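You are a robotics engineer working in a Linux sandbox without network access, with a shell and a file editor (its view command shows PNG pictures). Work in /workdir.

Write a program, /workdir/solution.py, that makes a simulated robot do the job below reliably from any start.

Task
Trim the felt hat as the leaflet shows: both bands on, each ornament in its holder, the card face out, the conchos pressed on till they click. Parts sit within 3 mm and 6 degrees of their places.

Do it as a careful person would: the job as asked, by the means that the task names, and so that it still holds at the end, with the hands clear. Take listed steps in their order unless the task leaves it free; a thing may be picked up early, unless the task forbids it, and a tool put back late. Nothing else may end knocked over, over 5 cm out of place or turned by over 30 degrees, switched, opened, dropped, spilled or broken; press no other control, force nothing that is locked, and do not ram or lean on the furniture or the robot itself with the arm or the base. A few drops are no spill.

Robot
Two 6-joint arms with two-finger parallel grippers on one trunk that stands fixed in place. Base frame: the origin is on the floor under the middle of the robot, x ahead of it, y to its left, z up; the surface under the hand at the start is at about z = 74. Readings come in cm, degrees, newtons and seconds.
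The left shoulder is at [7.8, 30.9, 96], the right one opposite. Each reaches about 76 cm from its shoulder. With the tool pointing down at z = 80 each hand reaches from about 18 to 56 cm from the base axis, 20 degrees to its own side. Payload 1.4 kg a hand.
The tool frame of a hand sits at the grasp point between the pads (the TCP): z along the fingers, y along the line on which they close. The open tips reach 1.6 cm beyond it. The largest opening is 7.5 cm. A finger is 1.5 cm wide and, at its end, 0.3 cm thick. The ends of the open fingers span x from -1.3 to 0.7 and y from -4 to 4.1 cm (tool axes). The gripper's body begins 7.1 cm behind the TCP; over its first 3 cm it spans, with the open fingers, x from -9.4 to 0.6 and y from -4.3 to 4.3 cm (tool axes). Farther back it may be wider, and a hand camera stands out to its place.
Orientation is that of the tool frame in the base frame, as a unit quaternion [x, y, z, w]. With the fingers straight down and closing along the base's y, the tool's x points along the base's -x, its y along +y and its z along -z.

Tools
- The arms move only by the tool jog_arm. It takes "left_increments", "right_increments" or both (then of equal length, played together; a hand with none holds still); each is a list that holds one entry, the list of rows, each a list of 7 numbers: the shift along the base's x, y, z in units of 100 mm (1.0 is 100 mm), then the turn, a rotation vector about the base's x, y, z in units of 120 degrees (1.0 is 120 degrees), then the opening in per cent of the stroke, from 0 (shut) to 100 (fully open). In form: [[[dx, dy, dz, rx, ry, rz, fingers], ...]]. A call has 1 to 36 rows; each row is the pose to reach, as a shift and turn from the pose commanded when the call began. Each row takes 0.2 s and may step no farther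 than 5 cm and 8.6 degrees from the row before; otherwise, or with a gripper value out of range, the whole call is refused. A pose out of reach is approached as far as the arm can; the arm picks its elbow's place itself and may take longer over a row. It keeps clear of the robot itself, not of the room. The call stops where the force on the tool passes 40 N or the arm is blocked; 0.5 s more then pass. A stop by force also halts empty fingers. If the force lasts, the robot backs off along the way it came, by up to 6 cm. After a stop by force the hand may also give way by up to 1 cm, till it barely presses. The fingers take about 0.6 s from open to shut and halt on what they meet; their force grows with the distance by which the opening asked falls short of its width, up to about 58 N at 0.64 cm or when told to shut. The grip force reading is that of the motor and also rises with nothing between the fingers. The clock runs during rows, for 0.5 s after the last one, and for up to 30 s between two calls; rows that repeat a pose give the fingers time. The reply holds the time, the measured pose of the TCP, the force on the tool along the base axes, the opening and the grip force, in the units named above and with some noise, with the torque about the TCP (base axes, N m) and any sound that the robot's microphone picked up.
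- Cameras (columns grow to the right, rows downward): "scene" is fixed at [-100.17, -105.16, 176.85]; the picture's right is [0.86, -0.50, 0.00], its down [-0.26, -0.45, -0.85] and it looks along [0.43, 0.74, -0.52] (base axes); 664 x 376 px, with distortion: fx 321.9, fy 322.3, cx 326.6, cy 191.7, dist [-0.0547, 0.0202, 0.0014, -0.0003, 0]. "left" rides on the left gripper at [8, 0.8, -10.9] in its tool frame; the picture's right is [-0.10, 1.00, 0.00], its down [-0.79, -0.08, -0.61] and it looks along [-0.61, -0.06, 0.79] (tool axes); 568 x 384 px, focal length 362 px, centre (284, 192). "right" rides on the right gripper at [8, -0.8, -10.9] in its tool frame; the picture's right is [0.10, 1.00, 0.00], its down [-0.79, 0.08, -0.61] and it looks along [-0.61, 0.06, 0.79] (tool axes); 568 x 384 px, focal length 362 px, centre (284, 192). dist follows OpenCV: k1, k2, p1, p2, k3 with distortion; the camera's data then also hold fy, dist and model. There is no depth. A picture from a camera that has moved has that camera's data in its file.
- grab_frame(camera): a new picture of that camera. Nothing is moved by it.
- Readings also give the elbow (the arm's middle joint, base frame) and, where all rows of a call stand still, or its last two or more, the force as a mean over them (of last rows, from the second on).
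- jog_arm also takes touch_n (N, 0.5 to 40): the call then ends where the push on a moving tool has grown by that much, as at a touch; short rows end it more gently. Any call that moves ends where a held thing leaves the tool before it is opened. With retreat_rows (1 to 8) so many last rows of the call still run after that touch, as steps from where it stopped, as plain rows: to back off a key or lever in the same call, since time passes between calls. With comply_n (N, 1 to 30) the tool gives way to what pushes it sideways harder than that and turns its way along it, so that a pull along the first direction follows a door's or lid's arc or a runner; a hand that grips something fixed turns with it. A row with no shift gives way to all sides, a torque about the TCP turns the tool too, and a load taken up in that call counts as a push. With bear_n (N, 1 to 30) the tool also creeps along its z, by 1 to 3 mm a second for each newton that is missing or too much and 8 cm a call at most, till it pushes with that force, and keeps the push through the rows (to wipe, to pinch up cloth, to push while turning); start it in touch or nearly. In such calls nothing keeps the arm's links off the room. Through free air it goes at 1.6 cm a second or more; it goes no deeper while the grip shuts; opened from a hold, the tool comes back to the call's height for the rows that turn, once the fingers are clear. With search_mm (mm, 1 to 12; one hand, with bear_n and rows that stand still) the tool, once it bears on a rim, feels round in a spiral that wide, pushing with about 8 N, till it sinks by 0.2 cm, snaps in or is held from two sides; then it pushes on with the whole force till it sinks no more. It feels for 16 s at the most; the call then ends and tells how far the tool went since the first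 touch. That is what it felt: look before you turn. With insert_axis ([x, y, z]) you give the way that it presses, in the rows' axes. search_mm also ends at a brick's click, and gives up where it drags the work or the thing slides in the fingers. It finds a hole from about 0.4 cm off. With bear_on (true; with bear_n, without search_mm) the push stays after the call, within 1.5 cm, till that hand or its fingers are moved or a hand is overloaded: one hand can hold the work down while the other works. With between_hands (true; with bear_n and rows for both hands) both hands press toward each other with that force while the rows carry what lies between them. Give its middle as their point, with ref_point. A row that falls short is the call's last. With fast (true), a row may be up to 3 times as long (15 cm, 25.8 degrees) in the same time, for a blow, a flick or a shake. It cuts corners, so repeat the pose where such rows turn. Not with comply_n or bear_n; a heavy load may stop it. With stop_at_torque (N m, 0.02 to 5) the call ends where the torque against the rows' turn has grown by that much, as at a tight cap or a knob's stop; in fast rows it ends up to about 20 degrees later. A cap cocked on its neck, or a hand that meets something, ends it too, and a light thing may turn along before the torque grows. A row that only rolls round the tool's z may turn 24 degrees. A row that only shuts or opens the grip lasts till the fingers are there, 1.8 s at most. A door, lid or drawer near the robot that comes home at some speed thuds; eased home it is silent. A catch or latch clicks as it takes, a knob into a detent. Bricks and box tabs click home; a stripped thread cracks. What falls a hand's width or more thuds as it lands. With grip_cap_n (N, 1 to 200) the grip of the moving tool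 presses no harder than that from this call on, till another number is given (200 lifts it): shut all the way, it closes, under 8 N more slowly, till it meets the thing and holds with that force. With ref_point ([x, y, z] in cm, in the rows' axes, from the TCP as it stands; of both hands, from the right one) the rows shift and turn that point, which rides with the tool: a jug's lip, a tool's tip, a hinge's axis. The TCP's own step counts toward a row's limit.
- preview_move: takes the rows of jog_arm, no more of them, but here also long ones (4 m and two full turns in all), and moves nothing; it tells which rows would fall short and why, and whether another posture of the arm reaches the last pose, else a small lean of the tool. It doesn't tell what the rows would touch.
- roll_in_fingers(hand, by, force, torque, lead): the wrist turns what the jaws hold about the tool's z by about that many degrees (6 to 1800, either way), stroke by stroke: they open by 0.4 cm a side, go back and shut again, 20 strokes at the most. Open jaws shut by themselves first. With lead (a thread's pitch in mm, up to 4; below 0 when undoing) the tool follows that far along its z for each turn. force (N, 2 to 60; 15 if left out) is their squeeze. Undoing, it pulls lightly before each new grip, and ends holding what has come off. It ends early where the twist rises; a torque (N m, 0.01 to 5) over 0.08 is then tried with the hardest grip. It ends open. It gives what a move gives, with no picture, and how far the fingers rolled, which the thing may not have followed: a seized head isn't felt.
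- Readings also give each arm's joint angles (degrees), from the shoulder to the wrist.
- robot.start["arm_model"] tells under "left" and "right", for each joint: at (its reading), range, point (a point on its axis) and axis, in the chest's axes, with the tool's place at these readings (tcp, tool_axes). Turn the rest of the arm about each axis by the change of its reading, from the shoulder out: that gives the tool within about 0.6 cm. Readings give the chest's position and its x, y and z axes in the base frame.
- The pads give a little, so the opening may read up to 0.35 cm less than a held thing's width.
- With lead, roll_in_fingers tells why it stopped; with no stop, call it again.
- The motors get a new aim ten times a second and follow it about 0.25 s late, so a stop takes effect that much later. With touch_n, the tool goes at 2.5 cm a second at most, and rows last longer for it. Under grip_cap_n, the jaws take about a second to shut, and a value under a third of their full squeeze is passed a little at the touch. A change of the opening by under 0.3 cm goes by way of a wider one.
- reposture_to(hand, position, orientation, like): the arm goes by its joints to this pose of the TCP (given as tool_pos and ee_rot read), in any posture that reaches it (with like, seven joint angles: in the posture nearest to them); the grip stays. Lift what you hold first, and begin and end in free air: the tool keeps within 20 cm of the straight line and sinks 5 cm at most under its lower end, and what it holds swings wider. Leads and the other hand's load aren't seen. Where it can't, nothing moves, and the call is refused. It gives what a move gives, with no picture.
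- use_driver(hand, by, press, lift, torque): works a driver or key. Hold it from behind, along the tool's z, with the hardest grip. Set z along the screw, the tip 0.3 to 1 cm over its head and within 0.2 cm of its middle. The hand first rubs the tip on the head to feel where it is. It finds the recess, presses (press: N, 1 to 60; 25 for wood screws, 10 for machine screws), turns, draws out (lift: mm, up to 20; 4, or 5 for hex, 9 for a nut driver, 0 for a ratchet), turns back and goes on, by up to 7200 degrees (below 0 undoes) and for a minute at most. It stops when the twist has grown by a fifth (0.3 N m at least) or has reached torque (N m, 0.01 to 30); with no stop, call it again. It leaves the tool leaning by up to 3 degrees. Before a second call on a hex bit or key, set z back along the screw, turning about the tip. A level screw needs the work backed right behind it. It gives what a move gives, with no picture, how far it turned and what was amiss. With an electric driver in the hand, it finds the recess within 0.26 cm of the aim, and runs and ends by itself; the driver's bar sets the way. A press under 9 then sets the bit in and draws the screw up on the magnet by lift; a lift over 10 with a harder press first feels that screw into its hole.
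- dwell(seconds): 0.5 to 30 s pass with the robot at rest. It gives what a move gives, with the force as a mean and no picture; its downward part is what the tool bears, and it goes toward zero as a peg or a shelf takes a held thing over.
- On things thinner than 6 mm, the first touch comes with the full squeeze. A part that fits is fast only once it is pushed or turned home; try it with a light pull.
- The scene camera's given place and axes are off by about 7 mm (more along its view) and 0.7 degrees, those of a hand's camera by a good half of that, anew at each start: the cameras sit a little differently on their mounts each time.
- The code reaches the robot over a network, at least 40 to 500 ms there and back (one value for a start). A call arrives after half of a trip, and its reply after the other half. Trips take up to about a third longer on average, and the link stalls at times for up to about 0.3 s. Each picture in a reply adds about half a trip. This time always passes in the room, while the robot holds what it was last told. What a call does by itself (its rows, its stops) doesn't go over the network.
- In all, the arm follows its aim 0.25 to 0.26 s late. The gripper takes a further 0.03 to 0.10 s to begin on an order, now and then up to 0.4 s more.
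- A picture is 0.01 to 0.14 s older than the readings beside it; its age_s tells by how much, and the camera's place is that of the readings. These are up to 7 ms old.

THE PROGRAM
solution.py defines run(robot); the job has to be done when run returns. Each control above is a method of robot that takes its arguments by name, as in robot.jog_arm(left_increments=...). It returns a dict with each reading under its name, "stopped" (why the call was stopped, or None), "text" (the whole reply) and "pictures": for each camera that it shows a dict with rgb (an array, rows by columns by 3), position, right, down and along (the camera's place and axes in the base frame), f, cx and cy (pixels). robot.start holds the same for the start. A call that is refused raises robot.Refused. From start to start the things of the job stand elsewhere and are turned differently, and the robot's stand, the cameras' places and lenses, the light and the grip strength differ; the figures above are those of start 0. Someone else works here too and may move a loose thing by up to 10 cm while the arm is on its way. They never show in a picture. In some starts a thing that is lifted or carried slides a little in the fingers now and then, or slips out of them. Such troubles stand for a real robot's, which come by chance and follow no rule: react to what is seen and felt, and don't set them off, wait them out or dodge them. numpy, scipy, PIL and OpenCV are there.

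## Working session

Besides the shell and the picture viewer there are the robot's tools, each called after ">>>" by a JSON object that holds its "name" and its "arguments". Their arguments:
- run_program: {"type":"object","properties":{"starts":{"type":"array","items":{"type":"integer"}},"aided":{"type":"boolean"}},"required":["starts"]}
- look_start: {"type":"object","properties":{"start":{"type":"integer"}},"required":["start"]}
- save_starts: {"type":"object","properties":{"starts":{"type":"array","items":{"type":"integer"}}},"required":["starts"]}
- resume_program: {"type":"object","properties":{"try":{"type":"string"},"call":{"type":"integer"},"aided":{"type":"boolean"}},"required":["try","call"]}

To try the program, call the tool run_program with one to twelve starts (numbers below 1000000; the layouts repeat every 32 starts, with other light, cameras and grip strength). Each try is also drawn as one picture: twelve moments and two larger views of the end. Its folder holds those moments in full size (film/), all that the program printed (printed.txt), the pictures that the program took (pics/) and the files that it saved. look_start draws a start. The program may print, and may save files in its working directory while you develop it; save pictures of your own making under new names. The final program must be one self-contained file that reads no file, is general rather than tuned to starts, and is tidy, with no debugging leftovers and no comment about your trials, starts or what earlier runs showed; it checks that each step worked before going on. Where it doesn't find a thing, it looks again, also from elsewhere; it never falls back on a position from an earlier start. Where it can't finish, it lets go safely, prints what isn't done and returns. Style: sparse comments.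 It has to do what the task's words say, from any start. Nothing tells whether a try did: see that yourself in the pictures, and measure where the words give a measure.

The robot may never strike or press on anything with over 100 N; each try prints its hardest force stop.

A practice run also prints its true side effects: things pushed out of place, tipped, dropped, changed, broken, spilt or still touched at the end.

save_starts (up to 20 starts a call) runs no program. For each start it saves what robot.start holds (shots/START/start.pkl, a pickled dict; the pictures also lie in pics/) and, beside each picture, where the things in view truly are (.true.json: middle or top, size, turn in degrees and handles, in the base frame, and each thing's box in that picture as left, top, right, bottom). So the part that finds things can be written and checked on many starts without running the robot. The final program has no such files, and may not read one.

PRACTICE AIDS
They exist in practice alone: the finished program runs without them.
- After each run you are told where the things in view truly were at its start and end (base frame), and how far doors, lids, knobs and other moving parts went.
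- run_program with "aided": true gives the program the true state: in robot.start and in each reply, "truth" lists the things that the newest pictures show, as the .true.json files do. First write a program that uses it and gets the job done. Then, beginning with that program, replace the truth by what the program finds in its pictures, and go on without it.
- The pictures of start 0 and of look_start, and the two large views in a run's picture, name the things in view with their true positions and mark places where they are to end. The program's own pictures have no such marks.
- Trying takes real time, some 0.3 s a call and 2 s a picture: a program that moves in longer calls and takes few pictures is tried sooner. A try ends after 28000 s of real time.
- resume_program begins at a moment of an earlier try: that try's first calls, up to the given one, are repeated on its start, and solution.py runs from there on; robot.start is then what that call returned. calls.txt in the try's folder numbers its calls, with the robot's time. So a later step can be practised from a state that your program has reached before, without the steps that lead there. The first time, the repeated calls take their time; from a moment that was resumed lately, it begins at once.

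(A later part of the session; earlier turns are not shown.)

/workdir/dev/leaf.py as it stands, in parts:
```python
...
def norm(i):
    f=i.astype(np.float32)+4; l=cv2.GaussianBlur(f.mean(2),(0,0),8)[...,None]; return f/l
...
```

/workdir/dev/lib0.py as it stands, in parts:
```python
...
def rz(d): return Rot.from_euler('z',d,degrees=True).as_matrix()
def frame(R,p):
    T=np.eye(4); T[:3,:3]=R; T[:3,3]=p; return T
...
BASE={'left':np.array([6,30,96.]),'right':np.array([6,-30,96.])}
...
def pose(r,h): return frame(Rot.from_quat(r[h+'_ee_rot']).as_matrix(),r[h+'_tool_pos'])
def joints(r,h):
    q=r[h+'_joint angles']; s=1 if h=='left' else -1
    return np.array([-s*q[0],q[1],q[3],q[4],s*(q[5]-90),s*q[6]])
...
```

View /workdir/tmp/a.png

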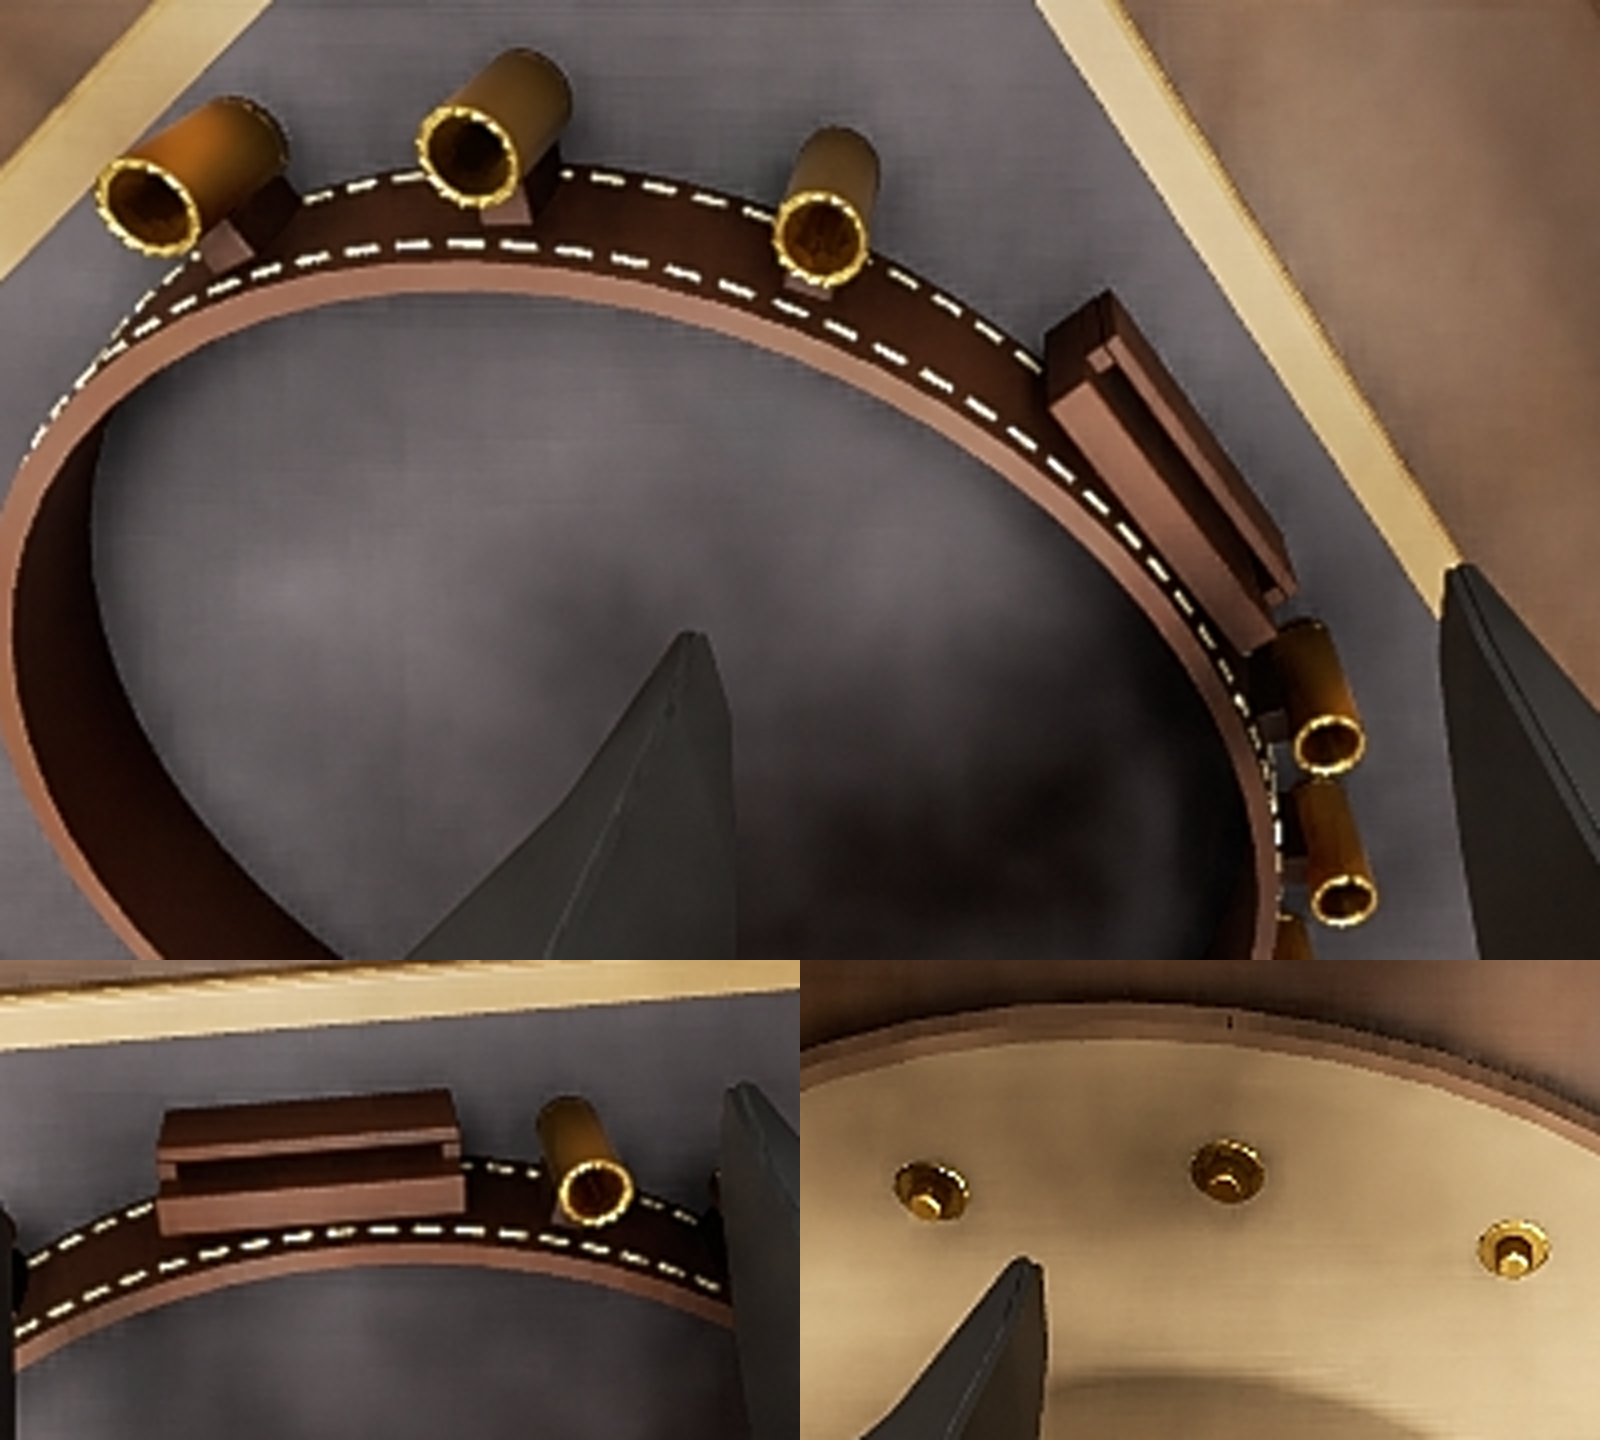

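```bash
cd /workdir; cat > dev/em.py <<'EOF'
import sys,pickle; sys.path.insert(0,'/workdir/dev')
from lib0 import *
from scipy.optimize import least_squares
from scipy.sparse import lil_matrix
COL=dict(table=(150,108,75),felt=(105,95,100),wood=(220,185,125),hat=(205,180,125),bind=(150,105,65),top=(150,95,70),wall=(50,24,15),bore=(50,28,5),brass=(200,160,60),bead=(60,200,190))
def con(a,b):
    d=np.log(np.array(COL[a])+10.)-np.log(np.array(COL[b])+10.); return d/np.linalg.norm(d)
def campose(p): return frame(Rot.from_matrix(np.array([p['right'],p['down'],p['along']]).T).as_matrix(),p['position'])
def proj(C,P):
    Q=(P-C[:3,3])@C[:3,:3]; return Q[...,:2]/np.maximum(Q[...,2:],1)*361.8+[283.5,191.5]
def bump(C,x): return frame(Rot.from_rotvec(x[3:6],degrees=True).as_matrix()@C[:3,:3],C[:3,3]+x[:3])
D0=dict(fx=11.7,fy=14.2,fz=0.8,ha=15.7,hb=14.3,hz=0.5,ia=9.6,ib=8.25,oa=9.9,ob=8.55,lh=2.5,ba=10.0,bb=8.65,by=0.5,bx=0,tz=2.8,tr=0.4,tR=0.55,
  t0x=-10.5,t0y=-2.8,t1x=-8.8,t1y=-5.6,t2x=-6.5,t2y=-7.6,t3x=-3.65,t3y=-9,t4x=5.9,t4y=-7.9,t5x=8.86,t5y=-5.5,t6x=10.6,t6y=-2.4,ca=9.9,cb=8.55,cr=0.4)
def ell(a,b,z,n,c=(0,0),ph=0.5):
    t=(np.arange(n)+ph)*2*np.pi/n
    return np.c_[c[0]+a*np.cos(t),c[1]+b*np.sin(t),np.full(n,z)],np.c_[-a*np.sin(t),b*np.cos(t),0*t]
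def seg(p,q,n):
    p,q=np.array(p,float),np.array(q,float); return p+(q-p)*((np.arange(n)+.5)/n)[:,None],np.tile(q-p,(n,1))
def model(name,D):
    # (P,T,left colour,right colour,facing) ; facing +1: only where right side wall faces the eye, -1 only where it faces away
    E=[]
    if name=='board':
        x,y,z=D['fx'],D['fy'],D['fz']
        for p,q in [((-x,10),(-x,-y)),((-x,-y),(x,-y)),((x,-y),(x,10))]: E.append((*seg((*p,z),(*q,z),24),'felt','wood',0))
        x,y=12.5,15
        for p,q in [((-x,10),(-x,-y)),((-x,-y),(x,-y)),((x,-y),(x,10)),((x,y),(-x,y))]: E.append((*seg((*p,z),(*q,z),24),'wood','table',-1))
    if name=='hat': E.append((*ell(D['ha'],D['hb'],D['hz'],120),'hat','bind',0))
    if name=='leather':
        c=(D['bx'],D['by'])
        E.append((*ell(D['ia'],D['ib'],D['lh'],80,c),'wall','top',-1))
        E.append((*ell(D['oa'],D['ob'],D['lh'],80,c),'top','wall',1))
        for k in range(7):
            ck=(c[0]+D[f't{k}x'],c[1]+D[f't{k}y'])
            E.append((*ell(D['tr'],D['tr'],D['tz'],10,ck),'bore','brass',0))
    if name=='beads':
        t=beadangles(D['ca'],D['cb']); P=np.c_[D['ca']*np.cos(t),D['cb']*np.sin(t),0*t]; T=np.c_[-D['ca']*np.sin(t),D['cb']*np.cos(t),0*t]
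        k=np.arange(72)%6>0
        E.append((P[k],T[k],'felt','bead',2)); E.append((P[k],T[k],'bead','felt',3))
    P=np.vstack([e[0] for e in E]); T=np.vstack([e[1] for e in E])
    return P,T/np.linalg.norm(T,axis=1)[:,None],np.vstack([np.tile(con(e[3],e[2]),(len(e[0]),1)) for e in E]),np.concatenate([np.full(len(e[0]),e[4]) for e in E])
def beadangles(a,b):
    t=np.linspace(0,2*np.pi,721); s=np.r_[0,np.cumsum(np.hypot(np.diff(a*np.cos(t)),np.diff(b*np.sin(t))))]
    return np.interp(np.arange(72)/72*s[-1],s,t)
def scene(tr,D,off=None):
    out=[]
    for i,(nm,key,z) in enumerate([('board','feather board',74),('board','hat pick board',74),('hat','western felt hat',74),('leather','leather hat band',74.8),('beads','turquoise bead hat band',76)]):
        t=tr[key]; o=np.zeros(3) if off is None else off[i]; R=rz(t['yaw']+o[2]); P,T,d,f=model(nm,D)
        out.append((P@R.T+[t['centre'][0]+o[0],t['centre'][1]+o[1],z],T@R.T,d,f,np.full(len(P),i)))
    return [np.concatenate(x) for x in zip(*out)]
def place(S,C,D):
    P,T,d,f,_=S; v=P-C[:3,3]; w=np.cross(v,T); w/=np.linalg.norm(w,axis=1)[:,None]
    return P+w*(D['cr']*((f==2)*-1.+(f==3)))[:,None]
def visible(S,C,tr,mask,D):
    P,T,d,f,ob=S; u=proj(C,P); v=C[:3,3]-P
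    face=(T[:,1]*v[:,0]-T[:,0]*v[:,1])/np.linalg.norm(v,axis=1)
    ok=np.where(np.abs(f)==1,face*f>0.15,True)&(u>3).all(1)&(u<[564,380]).all(1)&(np.linalg.norm(v,axis=1)<60)
    ui=np.clip(u,0,[567,383]).astype(int); ok&=mask[ui[:,1],ui[:,0]]==0
    h=tr['western felt hat']['centre']
    for z in np.linspace(76,85.2,6):
        q=P+v*((z-P[:,2])/v[:,2])[:,None]; ok&=~((np.hypot(q[:,0]-h[0],q[:,1]-h[1])<10-(z-74)*0.15)&(z>P[:,2]))
    return ok
def fmask(S,h):
    G=np.array([cv2.cvtColor(e['g']['pictures'][h]['rgb'],7) for e in S if e['h']==h])
    m=(np.percentile(G,75,axis=0)<80).astype(np.uint8); m[:130]=0
    m=cv2.morphologyEx(m,cv2.MORPH_OPEN,np.ones((3,3),np.uint8)); m[310:]=1
    return cv2.dilate(m,np.ones((9,9),np.uint8))
def samp(I,u): return cv2.remap(I,u[...,0].astype(np.float32),u[...,1].astype(np.float32),cv2.INTER_LINEAR,borderMode=cv2.BORDER_REPLICATE)
def normals(C,P,T):
    u=proj(C,P); t=proj(C,P+0.01*T)-u; t/=np.linalg.norm(t,axis=1)[:,None]+1e-12
    return u,np.c_[-t[:,1],t[:,0]]
def search(I,u,n,d,R):
    o=np.arange(-R-1,R+2)*1.0
    p=samp(I,u[:,None]+o[None,:,None]*n[:,None]); m=cv2.blur(p,(7,1))+10
    g=((p[:,2:]-p[:,:-2])/m[:,1:-1]*d[:,None]).sum(2)
    k=(g*np.exp(-0.5*(o[1:-1]/(0.8*R))**2))[:,1:-1].argmax(1)+1; r=np.arange(len(u))
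    g2=((p[:,2:]-p[:,:-2])*(d/m[r,k+1])[:,None]).sum(2)
    k=np.clip(k+np.stack([g2[r,k-1],g2[r,k],g2[r,k+1]]).argmax(0)-1,1,2*R-1)
    a,b,c=g2[r,k-1],g2[r,k],g2[r,k+1]
    return o[k+1]+np.clip(0.5*(a-c)/np.minimum(a-2*b+c,-1e-6),-.6,.6),b*((b>=a)&(b>=c))
def coarse(rgb,C,S,ok):
    L=cv2.GaussianBlur(np.log(rgb.astype(np.float32)+10),(0,0),2); gx=cv2.Sobel(L,-1,1,0); gy=cv2.Sobel(L,-1,0,1)
    P,T,d=[x[ok] for x in S[:3]]; _,n=normals(C,P,T); best=[]
    X=np.array([[0,0,0,a,b,c] for a in np.arange(-6,6.1,.6) for b in np.arange(-6,6.1,.6) for c in np.arange(-6,6.1,1.5)])
    U=np.array([proj(bump(C,x),P) for x in X])
    s=np.clip(((samp(gx,U)*n[:,:1]+samp(gy,U)*n[:,1:])*d).sum(2),-.3,.5).sum(1)
    return [X[i] for i in np.argsort(-s)[:40:4]]
def refine(I,C0,x,S,tr,mask,D,Rs=(10,6,4,3,3)):
    for R in Rs:
        C=bump(C0,x); ok=visible(S,C,tr,mask,D); P=place(S,C,D)
        if ok.sum()<10: return x,0,None
        u,n=normals(C,P[ok],S[1][ok]); o,s=search(I,u,n,S[2][ok],R); g=s>0.12
        idx=np.flatnonzero(ok)[g]; t=(u+o[:,None]*n)[g]; n=n[g]; Pg=P[idx]
        f=lambda x: np.r_[((proj(bump(C0,x),Pg)-t)*n).sum(1),x[:3]/1.5,x[3:]/4]
        r=least_squares(f,x,loss='cauchy',f_scale=max(R/5,.6),max_nfev=8); x=r.x
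    return x,(np.abs(r.fun[:-6])<0.7).sum(),(idx,t,n)
if __name__=='__main__':
  D=dict(D0); out=[]
  for s in (2,19,30):
    st,L=pickle.load(open(f'runs/006_start{s}/log.pkl','rb')); tr={t['name']:t for t in st['truth']}
    shots=[e for e in L if e['kind']=='shot'][:33]; M={h:fmask(shots,h) for h in BASE}; S=scene(tr,D)
    for i,e in enumerate(shots):
        h=e['h']; p=e['g']['pictures'][h]; C0=campose(p); I=cv2.GaussianBlur(p['rgb'].astype(np.float32),(0,0),0.6)
        ok=visible(S,C0,tr,M[h],D)
        if ok.sum()<15: print(s,i,'none'); continue
        x,sc,cor=max((refine(I,C0,x,S,tr,M[h],D) for x in coarse(p['rgb'],C0,S,ok)[:5]),key=lambda r:r[1])
        print(s,i,h,x,sc,ok.sum(),flush=True); out.append(dict(s=s,i=i,h=h,x=x,C0=C0,rgb=p['rgb'],tr=tr,mask=M[h],q=joints(e['r'],h),T=pose(e['r'],h),r=e['r'],sc=sc))
  pickle.dump(out,open('tmp/fits.pkl','wb'))
EOF
export OMP_NUM_THREADS=1 OPENBLAS_NUM_THREADS=1; time timeout 500 python3 dev/em.py
```

```text
2 0 left [ 1.19 -0.54  0.85  2.28  2.65 -0.87] 108 231
2 1 left [ 0.6   1.12  0.46 -0.46  0.92 -1.12] 99 170
2 2 left [ 1.19  0.69  0.86  0.37  2.77 -1.33] 125 240
2 3 left [ 0.11 -0.31 -0.12  1.85  0.63 -0.95] 129 204
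2 4 left [ 0.15  0.35  0.36  0.5   0.99 -0.74] 133 250
2 5 left [-0.04  0.08  0.47  0.89  0.71 -0.63] 139 250
2 6 left [ 1.31 -0.03  1.56  1.68  4.54 -0.71] 65 95
2 7 left [ 1.28 -0.2   1.35  1.98  4.1  -0.41] 53 69
2 8 left [ 2.84 -0.5  -1.27  0.8   3.29 -1.66] 57 93
2 9 left [ 0.84  1.44 -2.43 -1.27  1.28 -0.79] 36 63
2 10 left [-0.06  1.81 -2.31 -1.18 -0.69 -0.57] 56 107
2 11 left [ 1.63  0.15  0.43  1.55  2.58 -1.02] 76 177
2 12 left [ 0.5  -0.2   0.57  1.84  1.61 -0.88] 107 231
2 13 left [ 0.31  0.64  0.45  0.48  0.54 -1.05] 54 83
2 14 left [ 0.47 -0.23  0.79  2.27  1.77 -0.25] 75 147
2 15 left [ 0.49  0.15  0.35  0.81  2.21 -1.64] 88 164
2 16 right [-0.52 -0.49  0.33  0.64 -0.68  0.68] 127 223
2 17 right [-0.12 -0.1   0.57  0.42 -0.2   0.51] 104 236
2 18 right [-0.65  0.32  0.37 -0.16 -1.41  0.64] 119 217
2 19 right [-0.22 -0.57  0.15  0.75 -0.6   0.97] 122 239
2 20 right [-0.75 -0.71  0.15  0.8  -1.44  0.43] 122 230
2 21 right [ 0.72 -3.    3.1   1.68  4.46  2.87] 45 79
2 22 right [-1.03 -1.72  2.48  0.94  3.41  1.42] 45 63
2 23 right [ 1.37 -2.8   4.82  3.12  6.39  2.92] 87 118
2 24 right [ 1.41  0.54 -0.19 -0.47  1.31  1.91] 76 145
2 25 right [-0.64  1.61 -0.69 -2.64  0.45 -2.01] 52 63
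2 26 right [-0.91  0.12 -1.01  0.09 -2.59  1.21] 69 135
2 27 right [ 1.05 -1.13  0.5   0.93  0.97  2.55] 94 166
2 28 right [-0.77 -0.5   0.23  0.04  0.09  1.72] 17 23
2 29 right [-0.49  1.55 -1.21 -3.06 -1.49  0.9 ] 54 111
2 30 right [-0.28 -1.48 -1.11 -0.44 -2.11  5.52] 51 131
2 31 right [ 0.2  -0.27 -0.58  1.91 -0.11  0.87] 61 102
2 32 right [ 2.01 -1.62  0.03  4.07  4.87  3.41] 57 86
19 0 left [ 1.43 -1.32  0.56 -0.37  0.4   1.63] 112 221
19 1 left [ 0.57 -0.44 -0.25 -1.17 -1.47  0.39] 129 171
19 2 left [ 0.76  0.68  0.87 -3.12  0.18  0.11] 124 234
19 3 left [-0.64 -0.12  0.44 -1.58 -1.91  0.02] 146 202
19 4 left [-0.42  0.16 -0.66 -2.68 -3.07  0.53] 130 244
19 5 left [-0.77  0.39 -0.55 -3.14 -3.04  0.86] 135 247
19 6 left [ 1.32  0.08  1.41 -1.82  1.27 -0.32] 56 96
19 7 left [ 1.29  0.05  1.4  -2.52  1.78 -0.11] 50 73
19 8 left [ 0.16 -1.89  5.16  1.5   3.36  1.51] 50 95
19 9 left [ 0.95  1.46 -1.93 -5.29  0.62 -0.36] 40 62
19 10 left [-0.52  1.17 -2.96 -6.01 -1.27  0.45] 84 130
19 11 left [ 0.87  0.18 -1.53 -3.98 -0.12 -0.33] 77 174
19 12 left [ 0.14 -0.16 -0.04 -1.74 -1.47  0.08] 105 224
19 13 left [ 0.    0.58 -0.23 -2.7  -1.9   0.47] 52 81
19 14 left [ 0.   -0.41 -0.17 -1.9  -1.05  0.14] 78 153
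19 15 left [-0.11  0.57  0.59 -2.37 -1.23 -0.4 ] 91 159
19 16 right [ 1.38 -0.1   0.39 -1.02  4.86  1.47] 139 217
19 17 right [ 1.29 -0.04  0.07 -2.31  5.03  1.31] 132 235
19 18 right [ 0.16 -0.08 -0.78 -2.6   3.7   1.57] 121 215
19 19 right [ 1.71  0.41 -0.07 -0.12  5.02  1.63] 133 224
19 20 right [ 0.7   1.06 -0.37 -0.9   4.2   0.84] 106 233
19 21 right [ 1.75  0.34  1.17 -0.81  7.08  2.13] 56 91
19 22 right [ 2.62 -1.49  1.06  0.77  9.08  3.16] 45 63
19 23 right [ 1.82 -0.72  2.24 -1.99  6.44  2.15] 62 132
19 24 right [ 0.44  0.19 -1.26 -3.18 -0.16  2.18] 62 142
19 25 right [  0.3    5.49   0.32 -12.74   2.02   0.75] 44 63
19 26 right [ 2.91 -3.63 -1.55 -0.49  3.54  2.94] 61 131
19 27 right [ 3.35 -3.65 -0.01 -1.71  4.38  3.2 ] 56 163
19 28 right [  0.15   4.95  -0.2  -11.73   4.73   2.16] 18 22
19 29 right [ 1.74  0.58 -0.14 -5.94  1.63  0.48] 58 113
19 30 right [ 1.13  0.11  0.56 -5.21  1.57  0.84] 49 123
19 31 right [ 0.45  2.15  0.62 -5.07  5.23 -2.64] 39 92
19 32 right [ 3.68 -1.65 -0.69  3.92  9.02  4.87] 66 101
30 0 left [ 1.81 -1.28  0.87 -0.12  3.46  6.38] 117 231
30 1 left [ 0.54  0.12  0.14 -0.9   0.79  5.86] 105 196
30 2 left [ 1.82  0.38  0.89 -1.94  3.16  5.52] 107 248
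30 3 left [ 0.87  0.19  0.25 -1.11  0.87  5.53] 127 206
30 4 left [-0.66 -0.14 -0.34 -1.97  0.13  5.82] 146 246
30 5 left [-0.99  0.53 -0.57 -2.41  0.19  5.83] 158 252
30 6 left [ 1.73 -0.79  1.96 -2.34  5.18  5.33] 63 93
30 7 left [ 1.64 -0.73  0.77 -2.03  2.7   5.54] 49 66
30 8 left [ 2.79  0.91 -2.77 -4.65  4.4   1.66] 47 95
30 9 left [ 1.43  0.7  -2.68 -4.76  4.38  3.64] 34 61
30 10 left [ 0.61  0.85 -2.2  -2.64  2.94  4.7 ] 73 126
30 11 left [ 1.83 -0.68  0.52  0.    4.59  5.96] 78 151
30 12 left [ 0.44  0.15  0.27 -2.21  1.47  5.59] 104 233
30 13 left [ 0.07  0.64 -0.05 -2.22 -0.    5.59] 50 105
30 14 left [-0.33  0.03 -0.1  -0.95  1.92  5.92] 68 159
30 15 left [ 1.29  0.21  0.53 -1.71  2.    5.17] 76 162
30 16 right [ 0.49  0.2  -0.21  2.56 -0.39 -4.3 ] 108 215
30 17 right [ 1.23  0.16  0.29  2.39  0.02 -4.69] 119 238
30 18 right [ 0.98 -0.41  0.29  1.99 -0.85 -4.47] 122 213
30 19 right [ 0.14  0.44 -0.43  2.09 -0.35 -3.98] 114 228
30 20 right [-1.18 -0.2  -0.61  2.25 -1.13 -4.54] 139 232
30 21 right [ 0.97 -0.32  1.14  4.23  3.03 -2.45] 52 97
30 22 right [-0.29  1.02  0.81  3.08  1.43 -3.76] 47 71
30 23 right [ 2.04 -2.5   2.44  6.87  5.69 -0.91] 61 115
30 24 right [ 1.61 -0.01 -1.27  2.53  2.85 -1.5 ] 62 145
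30 25 right [ -1.58   2.25  -0.59  -2.88   3.3  -10.56] 51 62
30 26 right [ 1.31 -1.12 -1.12  3.73  2.6  -2.94] 69 129
30 27 right [ 3.48 -3.    0.1   4.99  5.42 -1.39] 77 129
30 28 none
30 29 right [-3.14  1.37 -2.92 -4.14 -5.35  1.67] 38 90
30 30 right [ 0.2   1.42 -0.42  0.27  0.94 -3.85] 48 110
30 31 right [ 0.33  0.88 -0.95  2.04  2.56 -2.79] 63 108
30 32 right [ 0.91 -1.9  -0.37  5.53  7.73 -1.41] 58 77
real	0m40.526s
user	0m40.012s
sys	0m1.428s
```

```bash
cd /workdir; ls; cat dev/lib0.py
```

```text
dev
pics
runs
sheet.py
shots
solution.py
start0
tmp
import numpy as np, pickle, cv2, time
from scipy.spatial.transform import Rotation as Rot
np.set_printoptions(precision=2,suppress=True,linewidth=200)
DOWN=np.diag([-1.,1,-1])
def rx(d): return Rot.from_euler('x',d,degrees=True).as_matrix()
def ry(d): return Rot.from_euler('y',d,degrees=True).as_matrix()
def rz(d): return Rot.from_euler('z',d,degrees=True).as_matrix()
def frame(R,p):
    T=np.eye(4); T[:3,:3]=R; T[:3,3]=p; return T
def tool(p,yaw=0,pitch=0,roll=0): return frame(rz(yaw)@ry(-pitch)@rx(roll)@DOWN,p)
BASE={'left':np.array([6,30,96.]),'right':np.array([6,-30,96.])}
UP,FORE,BEND,WR,OX,OZ=26.4,np.hypot(24.5,6),np.degrees(np.arctan2(6,24.5)),7.4,4.4,16.63
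LO=np.array([-140,-88,2,-88,-88,-118]); HI=np.array([140,118,175,88,88,118])
def fk(h,a):
    R1=rz(a[0]); p=BASE[h]+R1@([2,0,0]+ry(a[1])@[0,0,UP]+ry(a[1]+a[2]-BEND)@[0,0,FORE]+ry(a[1]+a[2]+a[3])@[0,0,WR])
    R=R1@ry(a[1]+a[2]+a[3]-180)@rx(a[4])@rz(a[5])@DOWN
    return frame(R,p+R@[OX,0,OZ])
def ik(h,T,m=0):
    R=T[:3,:3]; W=T[:3,3]-R@[OX,0,OZ]-BASE[h]; a1=np.degrees(np.arctan2(W[1],W[0]))
    p,a5,a6=Rot.from_matrix(rz(-a1)@R@DOWN).as_euler('YXZ',degrees=True)
    v=rz(-a1)@W-[2,0,0]-ry(p+180)@[0,0,WR]; d=np.hypot(v[0],v[2])
    c=(d*d-UP*UP-FORE*FORE)/(2*UP*FORE)
    if abs(c)>1: return None
    e=np.arccos(c); a2=np.degrees(np.arctan2(v[0],v[2])-np.arctan2(FORE*np.sin(e),UP+FORE*np.cos(e))); a3=np.degrees(e)+BEND
    a=np.array([a1,a2,a3,p+180-a2-a3,a5,a6])
    return a if (a>LO+m).all() and (a<HI-m).all() and np.degrees(e)>4*m else None
def pose(r,h): return frame(Rot.from_quat(r[h+'_ee_rot']).as_matrix(),r[h+'_tool_pos'])
def joints(r,h):
    q=r[h+'_joint angles']; s=1 if h=='left' else -1
    return np.array([-s*q[0],q[1],q[3],q[4],s*(q[5]-90),s*q[6]])
def dif(A,B): return np.r_[A[:3,3]-B[:3,3],np.degrees(Rot.from_matrix(A[:3,:3]@B[:3,:3].T).as_rotvec())]
class Rig:
    def __init__(s,robot):
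        s.r=robot; s.last=robot.start; s.log=[]; s.g={'left':100,'right':100}
        s.cmd={h:pose(robot.start,h) for h in BASE}; s.truth={}
        s.note(robot.start)
    def note(s,r):
        for t in r.get('truth',[]): s.truth[t['name']]=t
    def play(s,h,Ts,g=None,hold=2,**kw):
        if g is not None: s.g[h]=g
        Ts=list(Ts)+[Ts[-1]]*hold
        while Ts:
            part,Ts=Ts[:36],Ts[36:]
            rows=[list(dif(T,s.cmd[h])/[10,10,10,120,120,120])+[s.g[h]] for T in part]
            t=time.time()
            s.last=s.r.jog_arm(**{h+'_increments':[rows]},**kw); s.cmd[h]=part[-1]
            s.log.append(dict(kind='move',h=h,cmd=part[-1],path=part,r=s.last,dt=time.time()-t))
            if s.last['stopped'] or 'short' in s.last['text']:
                print('STOP',s.last['text'].splitlines()[-1]); s.cmd[h]=pose(s.last,h); break
    def jgo(s,h,T,g=None,**kw):
        a0=ik(h,s.cmd[h]); a1=ik(h,T,1)
        if a0 is None: a0=joints(s.last,h)
        if a1 is None: print('no ik',h,T[:3,3]); return False
        d=dif(T,s.cmd[h]); n=int(max(1,np.linalg.norm(d[:3])/3,np.linalg.norm(d[3:])/6,np.abs(a1-a0).max()/6))+1
        s.play(h,[fk(h,a0+(a1-a0)*k/n) for k in range(1,n+1)],g,**kw); return True
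    def go(s,h,T,g=None,step=3,**kw):
        if ik(h,T,1) is None: print('no ik',h,T[:3,3]); return False
        T0=s.cmd[h]; d=dif(T,T0); n=int(max(np.linalg.norm(d[:3])/step,np.linalg.norm(d[3:])/(2.3*step)))+1
        s.play(h,[frame(Rot.from_rotvec(d[3:]*k/n,degrees=True).as_matrix()@T0[:3,:3],T0[:3,3]+d[:3]*k/n) for k in range(1,n+1)],g,**kw); return True
    def shot(s,h,tag=''):
        t=time.time(); g=s.r.grab_frame(camera=h); s.note(g)
        s.log.append(dict(kind='shot',h=h,r=s.last,g=g,tag=tag,dt=time.time()-t)); return g['pictures'][h]
    def save(s): pickle.dump((s.r.start,s.log),open('log.pkl','wb'))
```

```bash
cd /workdir; cat dev/em.py; cat dev/e2.py; ls runs tmp
```

```text
import sys,pickle; sys.path.insert(0,'/workdir/dev')
from lib0 import *
from scipy.optimize import least_squares
from scipy.sparse import lil_matrix
COL=dict(table=(150,108,75),felt=(105,95,100),wood=(220,185,125),hat=(205,180,125),bind=(150,105,65),top=(150,95,70),wall=(50,24,15),bore=(50,28,5),brass=(200,160,60),bead=(60,200,190))
def con(a,b):
    d=np.log(np.array(COL[a])+10.)-np.log(np.array(COL[b])+10.); return d/np.linalg.norm(d)
def campose(p): return frame(Rot.from_matrix(np.array([p['right'],p['down'],p['along']]).T).as_matrix(),p['position'])
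def proj(C,P):
    Q=(P-C[:3,3])@C[:3,:3]; return Q[...,:2]/np.maximum(Q[...,2:],1)*361.8+[283.5,191.5]
def bump(C,x): return frame(Rot.from_rotvec(x[3:6],degrees=True).as_matrix()@C[:3,:3],C[:3,3]+x[:3])
D0=dict(fx=11.7,fy=14.2,fz=0.8,ha=15.7,hb=14.3,hz=0.5,ia=9.6,ib=8.25,oa=9.9,ob=8.55,lh=2.5,ba=10.0,bb=8.65,by=0.5,bx=0,tz=2.8,tr=0.4,tR=0.55,
  t0x=-10.5,t0y=-2.8,t1x=-8.8,t1y=-5.6,t2x=-6.5,t2y=-7.6,t3x=-3.65,t3y=-9,t4x=5.9,t4y=-7.9,t5x=8.86,t5y=-5.5,t6x=10.6,t6y=-2.4,ca=9.9,cb=8.55,cr=0.4)
def ell(a,b,z,n,c=(0,0),ph=0.5):
    t=(np.arange(n)+ph)*2*np.pi/n
    return np.c_[c[0]+a*np.cos(t),c[1]+b*np.sin(t),np.full(n,z)],np.c_[-a*np.sin(t),b*np.cos(t),0*t]
def seg(p,q,n):
    p,q=np.array(p,float),np.array(q,float); return p+(q-p)*((np.arange(n)+.5)/n)[:,None],np.tile(q-p,(n,1))
def model(name,D):
    # (P,T,left colour,right colour,facing) ; facing +1: only where right side wall faces the eye, -1 only where it faces away
    E=[]
    if name=='board':
        x,y,z=D['fx'],D['fy'],D['fz']
        for p,q in [((-x,10),(-x,-y)),((-x,-y),(x,-y)),((x,-y),(x,10))]: E.append((*seg((*p,z),(*q,z),24),'felt','wood',0))
        x,y=12.5,15
        for p,q in [((-x,10),(-x,-y)),((-x,-y),(x,-y)),((x,-y),(x,10)),((x,y),(-x,y))]: E.append((*seg((*p,z),(*q,z),24),'wood','table',-1))
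    if name=='hat': E.append((*ell(D['ha'],D['hb'],D['hz'],120),'hat','bind',0))
    if name=='leather':
        c=(D['bx'],D['by'])
        E.append((*ell(D['ia'],D['ib'],D['lh'],80,c),'wall','top',-1))
        E.append((*ell(D['oa'],D['ob'],D['lh'],80,c),'top','wall',1))
        for k in range(7):
            ck=(c[0]+D[f't{k}x'],c[1]+D[f't{k}y'])
            E.append((*ell(D['tr'],D['tr'],D['tz'],10,ck),'bore','brass',0))
    if name=='beads':
        t=beadangles(D['ca'],D['cb']); P=np.c_[D['ca']*np.cos(t),D['cb']*np.sin(t),0*t]; T=np.c_[-D['ca']*np.sin(t),D['cb']*np.cos(t),0*t]
        k=np.arange(72)%6>0
        E.append((P[k],T[k],'felt','bead',2)); E.append((P[k],T[k],'bead','felt',3))
    P=np.vstack([e[0] for e in E]); T=np.vstack([e[1] for e in E])
    return P,T/np.linalg.norm(T,axis=1)[:,None],np.vstack([np.tile(con(e[3],e[2]),(len(e[0]),1)) for e in E]),np.concatenate([np.full(len(e[0]),e[4]) for e in E])
def beadangles(a,b):
    t=np.linspace(0,2*np.pi,721); s=np.r_[0,np.cumsum(np.hypot(np.diff(a*np.cos(t)),np.diff(b*np.sin(t))))]
    return np.interp(np.arange(72)/72*s[-1],s,t)
def scene(tr,D,off=None):
    out=[]
    for i,(nm,key,z) in enumerate([('board','feather board',74),('board','hat pick board',74),('hat','western felt hat',74),('leather','leather hat band',74.8),('beads','turquoise bead hat band',76)]):
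        t=tr[key]; o=np.zeros(3) if off is None else off[i]; R=rz(t['yaw']+o[2]); P,T,d,f=model(nm,D)
        out.append((P@R.T+[t['centre'][0]+o[0],t['centre'][1]+o[1],z],T@R.T,d,f,np.full(len(P),i)))
    return [np.concatenate(x) for x in zip(*out)]
def place(S,C,D):
    P,T,d,f,_=S; v=P-C[:3,3]; w=np.cross(v,T); w/=np.linalg.norm(w,axis=1)[:,None]
    return P+w*(D['cr']*((f==2)*-1.+(f==3)))[:,None]
def visible(S,C,tr,mask,D):
    P,T,d,f,ob=S; u=proj(C,P); v=C[:3,3]-P
    face=(T[:,1]*v[:,0]-T[:,0]*v[:,1])/np.linalg.norm(v,axis=1)
    ok=np.where(np.abs(f)==1,face*f>0.15,True)&(u>3).all(1)&(u<[564,380]).all(1)&(np.linalg.norm(v,axis=1)<60)
    ui=np.clip(u,0,[567,383]).astype(int); ok&=mask[ui[:,1],ui[:,0]]==0
    h=tr['western felt hat']['centre']
    for z in np.linspace(76,85.2,6):
        q=P+v*((z-P[:,2])/v[:,2])[:,None]; ok&=~((np.hypot(q[:,0]-h[0],q[:,1]-h[1])<10-(z-74)*0.15)&(z>P[:,2]))
    return ok
def fmask(S,h):
    G=np.array([cv2.cvtColor(e['g']['pictures'][h]['rgb'],7) for e in S if e['h']==h])
    m=(np.percentile(G,75,axis=0)<80).astype(np.uint8); m[:130]=0
    m=cv2.morphologyEx(m,cv2.MORPH_OPEN,np.ones((3,3),np.uint8)); m[310:]=1
    return cv2.dilate(m,np.ones((9,9),np.uint8))
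def samp(I,u): return cv2.remap(I,u[...,0].astype(np.float32),u[...,1].astype(np.float32),cv2.INTER_LINEAR,borderMode=cv2.BORDER_REPLICATE)
def normals(C,P,T):
    u=proj(C,P); t=proj(C,P+0.01*T)-u; t/=np.linalg.norm(t,axis=1)[:,None]+1e-12
    return u,np.c_[-t[:,1],t[:,0]]
def search(I,u,n,d,R):
    o=np.arange(-R-1,R+2)*1.0
    p=samp(I,u[:,None]+o[None,:,None]*n[:,None]); m=cv2.blur(p,(7,1))+10
    g=((p[:,2:]-p[:,:-2])/m[:,1:-1]*d[:,None]).sum(2)
    k=(g*np.exp(-0.5*(o[1:-1]/(0.8*R))**2))[:,1:-1].argmax(1)+1; r=np.arange(len(u))
    g2=((p[:,2:]-p[:,:-2])*(d/m[r,k+1])[:,None]).sum(2)
    k=np.clip(k+np.stack([g2[r,k-1],g2[r,k],g2[r,k+1]]).argmax(0)-1,1,2*R-1)
    a,b,c=g2[r,k-1],g2[r,k],g2[r,k+1]
    return o[k+1]+np.clip(0.5*(a-c)/np.minimum(a-2*b+c,-1e-6),-.6,.6),b*((b>=a)&(b>=c))
def coarse(rgb,C,S,ok):
    L=cv2.GaussianBlur(np.log(rgb.astype(np.float32)+10),(0,0),2); gx=cv2.Sobel(L,-1,1,0); gy=cv2.Sobel(L,-1,0,1)
    P,T,d=[x[ok] for x in S[:3]]; _,n=normals(C,P,T); best=[]
    X=np.array([[0,0,0,a,b,c] for a in np.arange(-6,6.1,.6) for b in np.arange(-6,6.1,.6) for c in np.arange(-6,6.1,1.5)])
    U=np.array([proj(bump(C,x),P) for x in X])
    s=np.clip(((samp(gx,U)*n[:,:1]+samp(gy,U)*n[:,1:])*d).sum(2),-.3,.5).sum(1)
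    return [X[i] for i in np.argsort(-s)[:40:4]]
def refine(I,C0,x,S,tr,mask,D,Rs=(10,6,4,3,3)):
    for R in Rs:
        C=bump(C0,x); ok=visible(S,C,tr,mask,D); P=place(S,C,D)
        if ok.sum()<10: return x,0,None
        u,n=normals(C,P[ok],S[1][ok]); o,s=search(I,u,n,S[2][ok],R); g=s>0.12
        idx=np.flatnonzero(ok)[g]; t=(u+o[:,None]*n)[g]; n=n[g]; Pg=P[idx]
        f=lambda x: np.r_[((proj(bump(C0,x),Pg)-t)*n).sum(1),x[:3]/1.5,x[3:]/4]
        r=least_squares(f,x,loss='cauchy',f_scale=max(R/5,.6),max_nfev=8); x=r.x
    return x,(np.abs(r.fun[:-6])<0.7).sum(),(idx,t,n)
if __name__=='__main__':
  D=dict(D0); out=[]
  for s in (2,19,30):
    st,L=pickle.load(open(f'runs/006_start{s}/log.pkl','rb')); tr={t['name']:t for t in st['truth']}
    shots=[e for e in L if e['kind']=='shot'][:33]; M={h:fmask(shots,h) for h in BASE}; S=scene(tr,D)
    for i,e in enumerate(shots):
        h=e['h']; p=e['g']['pictures'][h]; C0=campose(p); I=cv2.GaussianBlur(p['rgb'].astype(np.float32),(0,0),0.6)
        ok=visible(S,C0,tr,M[h],D)
        if ok.sum()<15: print(s,i,'none'); continue
        x,sc,cor=max((refine(I,C0,x,S,tr,M[h],D) for x in coarse(p['rgb'],C0,S,ok)[:5]),key=lambda r:r[1])
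        print(s,i,h,x,sc,ok.sum(),flush=True); out.append(dict(s=s,i=i,h=h,x=x,C0=C0,rgb=p['rgb'],tr=tr,mask=M[h],q=joints(e['r'],h),T=pose(e['r'],h),r=e['r'],sc=sc))
  pickle.dump(out,open('tmp/fits.pkl','wb'))
def run(robot):
    a=Rig(robot); tr=a.truth; t0=time.time()
    hat=np.array(tr['western felt hat']['centre']); x,y,_=hat
    def view(h,p,yaw=0,pitch=0,roll=0,tag=''):
        if a.go(h,tool(p,yaw,pitch,roll)): a.shot(h,tag)
    if x>48:
        a.go('right',tool((x+2,y-13.5,92),0,10),0); a.go('right',tool((x+2,y-13.5,80),0,10))
        a.go('right',tool((x+2,y-13.5,74),0,10),touch_n=6,step=0.5,hold=0)
        T=a.cmd['right'].copy(); T[2,3]-=0.6; a.go('right',T)
        for d in [(-6,0),(-5,0.5),(-5,1.5),(-4,2)]:
            T=T.copy(); T[:2,3]+=d; a.go('right',T,step=0.5); a.shot('right'); print(tr['western felt hat'])
        T=T.copy(); T[2,3]+=14; a.go('right',T); a.shot('right'); print(tr['western felt hat'])
    elif x<37:
        for yy in (-28.5,):
            view('right',(50,yy,90),0,15); view('right',(52,yy,88),0,10); view('right',(49,yy,85),0,22);view('right',(49,yy-3,86),15,22)
        a.go('right',tool((40,-30,97)))
        a.go('left',tool((33,5,100),0),100)
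        for yaw in (0,-60,90):
            a.go('left',tool((33,5,100),yaw))
            a.go('right',tool((33,-13,102),90,55)); a.shot('right','fing')
        a.go('left',tool((33,5,100),0),0); a.shot('right','fing')
        a.go('right',tool((31,-17,106),90,55)); a.shot('right','fing')
        a.go('left',tool((33,5,100),90),0); a.shot('right','fing')
        a.go('left',tool((33,5,100),-60),0); a.shot('right','fing')
    else:
        h='right'; rng=np.random.default_rng(0)
        T=tool((36,-20,90),60); a.go(h,T); q=ik(h,T)
        for j in range(6):
            for sgn in (1,-1):
                for k in range(11):
                    q=q.copy(); q[j]+=sgn*0.25; a.play(h,[fk(h,q)],hold=0); a.log[-1]['tag']=('step',j,sgn)
        for k in range(8):
            T=tool(np.array((36,-20,90))+rng.uniform(-1,1,3),60); q=ik(h,T)
            amp=np.array([0.5,1.3,1.2,1.1,1.0,1.0])
            a.play(h,[fk(h,q+amp*f) for f in ([1.6,1.6,-1.45,-1.45,1.3,1.3,-1.15,-1.15,1,1,-.85,-.85,.7,.7,0] if k%2 else [2,-1.8,1.6,-1.4,1.2,-1,.8,-.6,0])],hold=1); a.log[-1]['tag']=('dither',k%2)
    a.save(); print('real',time.time()-t0)
runs:
003_start11
004_start3
005_start3
006_start19
006_start2
006_start30
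007_start1
007_start2
007_start3

tmp:
a.png
b.png
fits.pkl
g0.png
g1.png
g2.png
g3.png
g4.png
g5.png
g6.png
g7.png
tracks19.pkl
tracks2.pkl
tracks30.pkl
```

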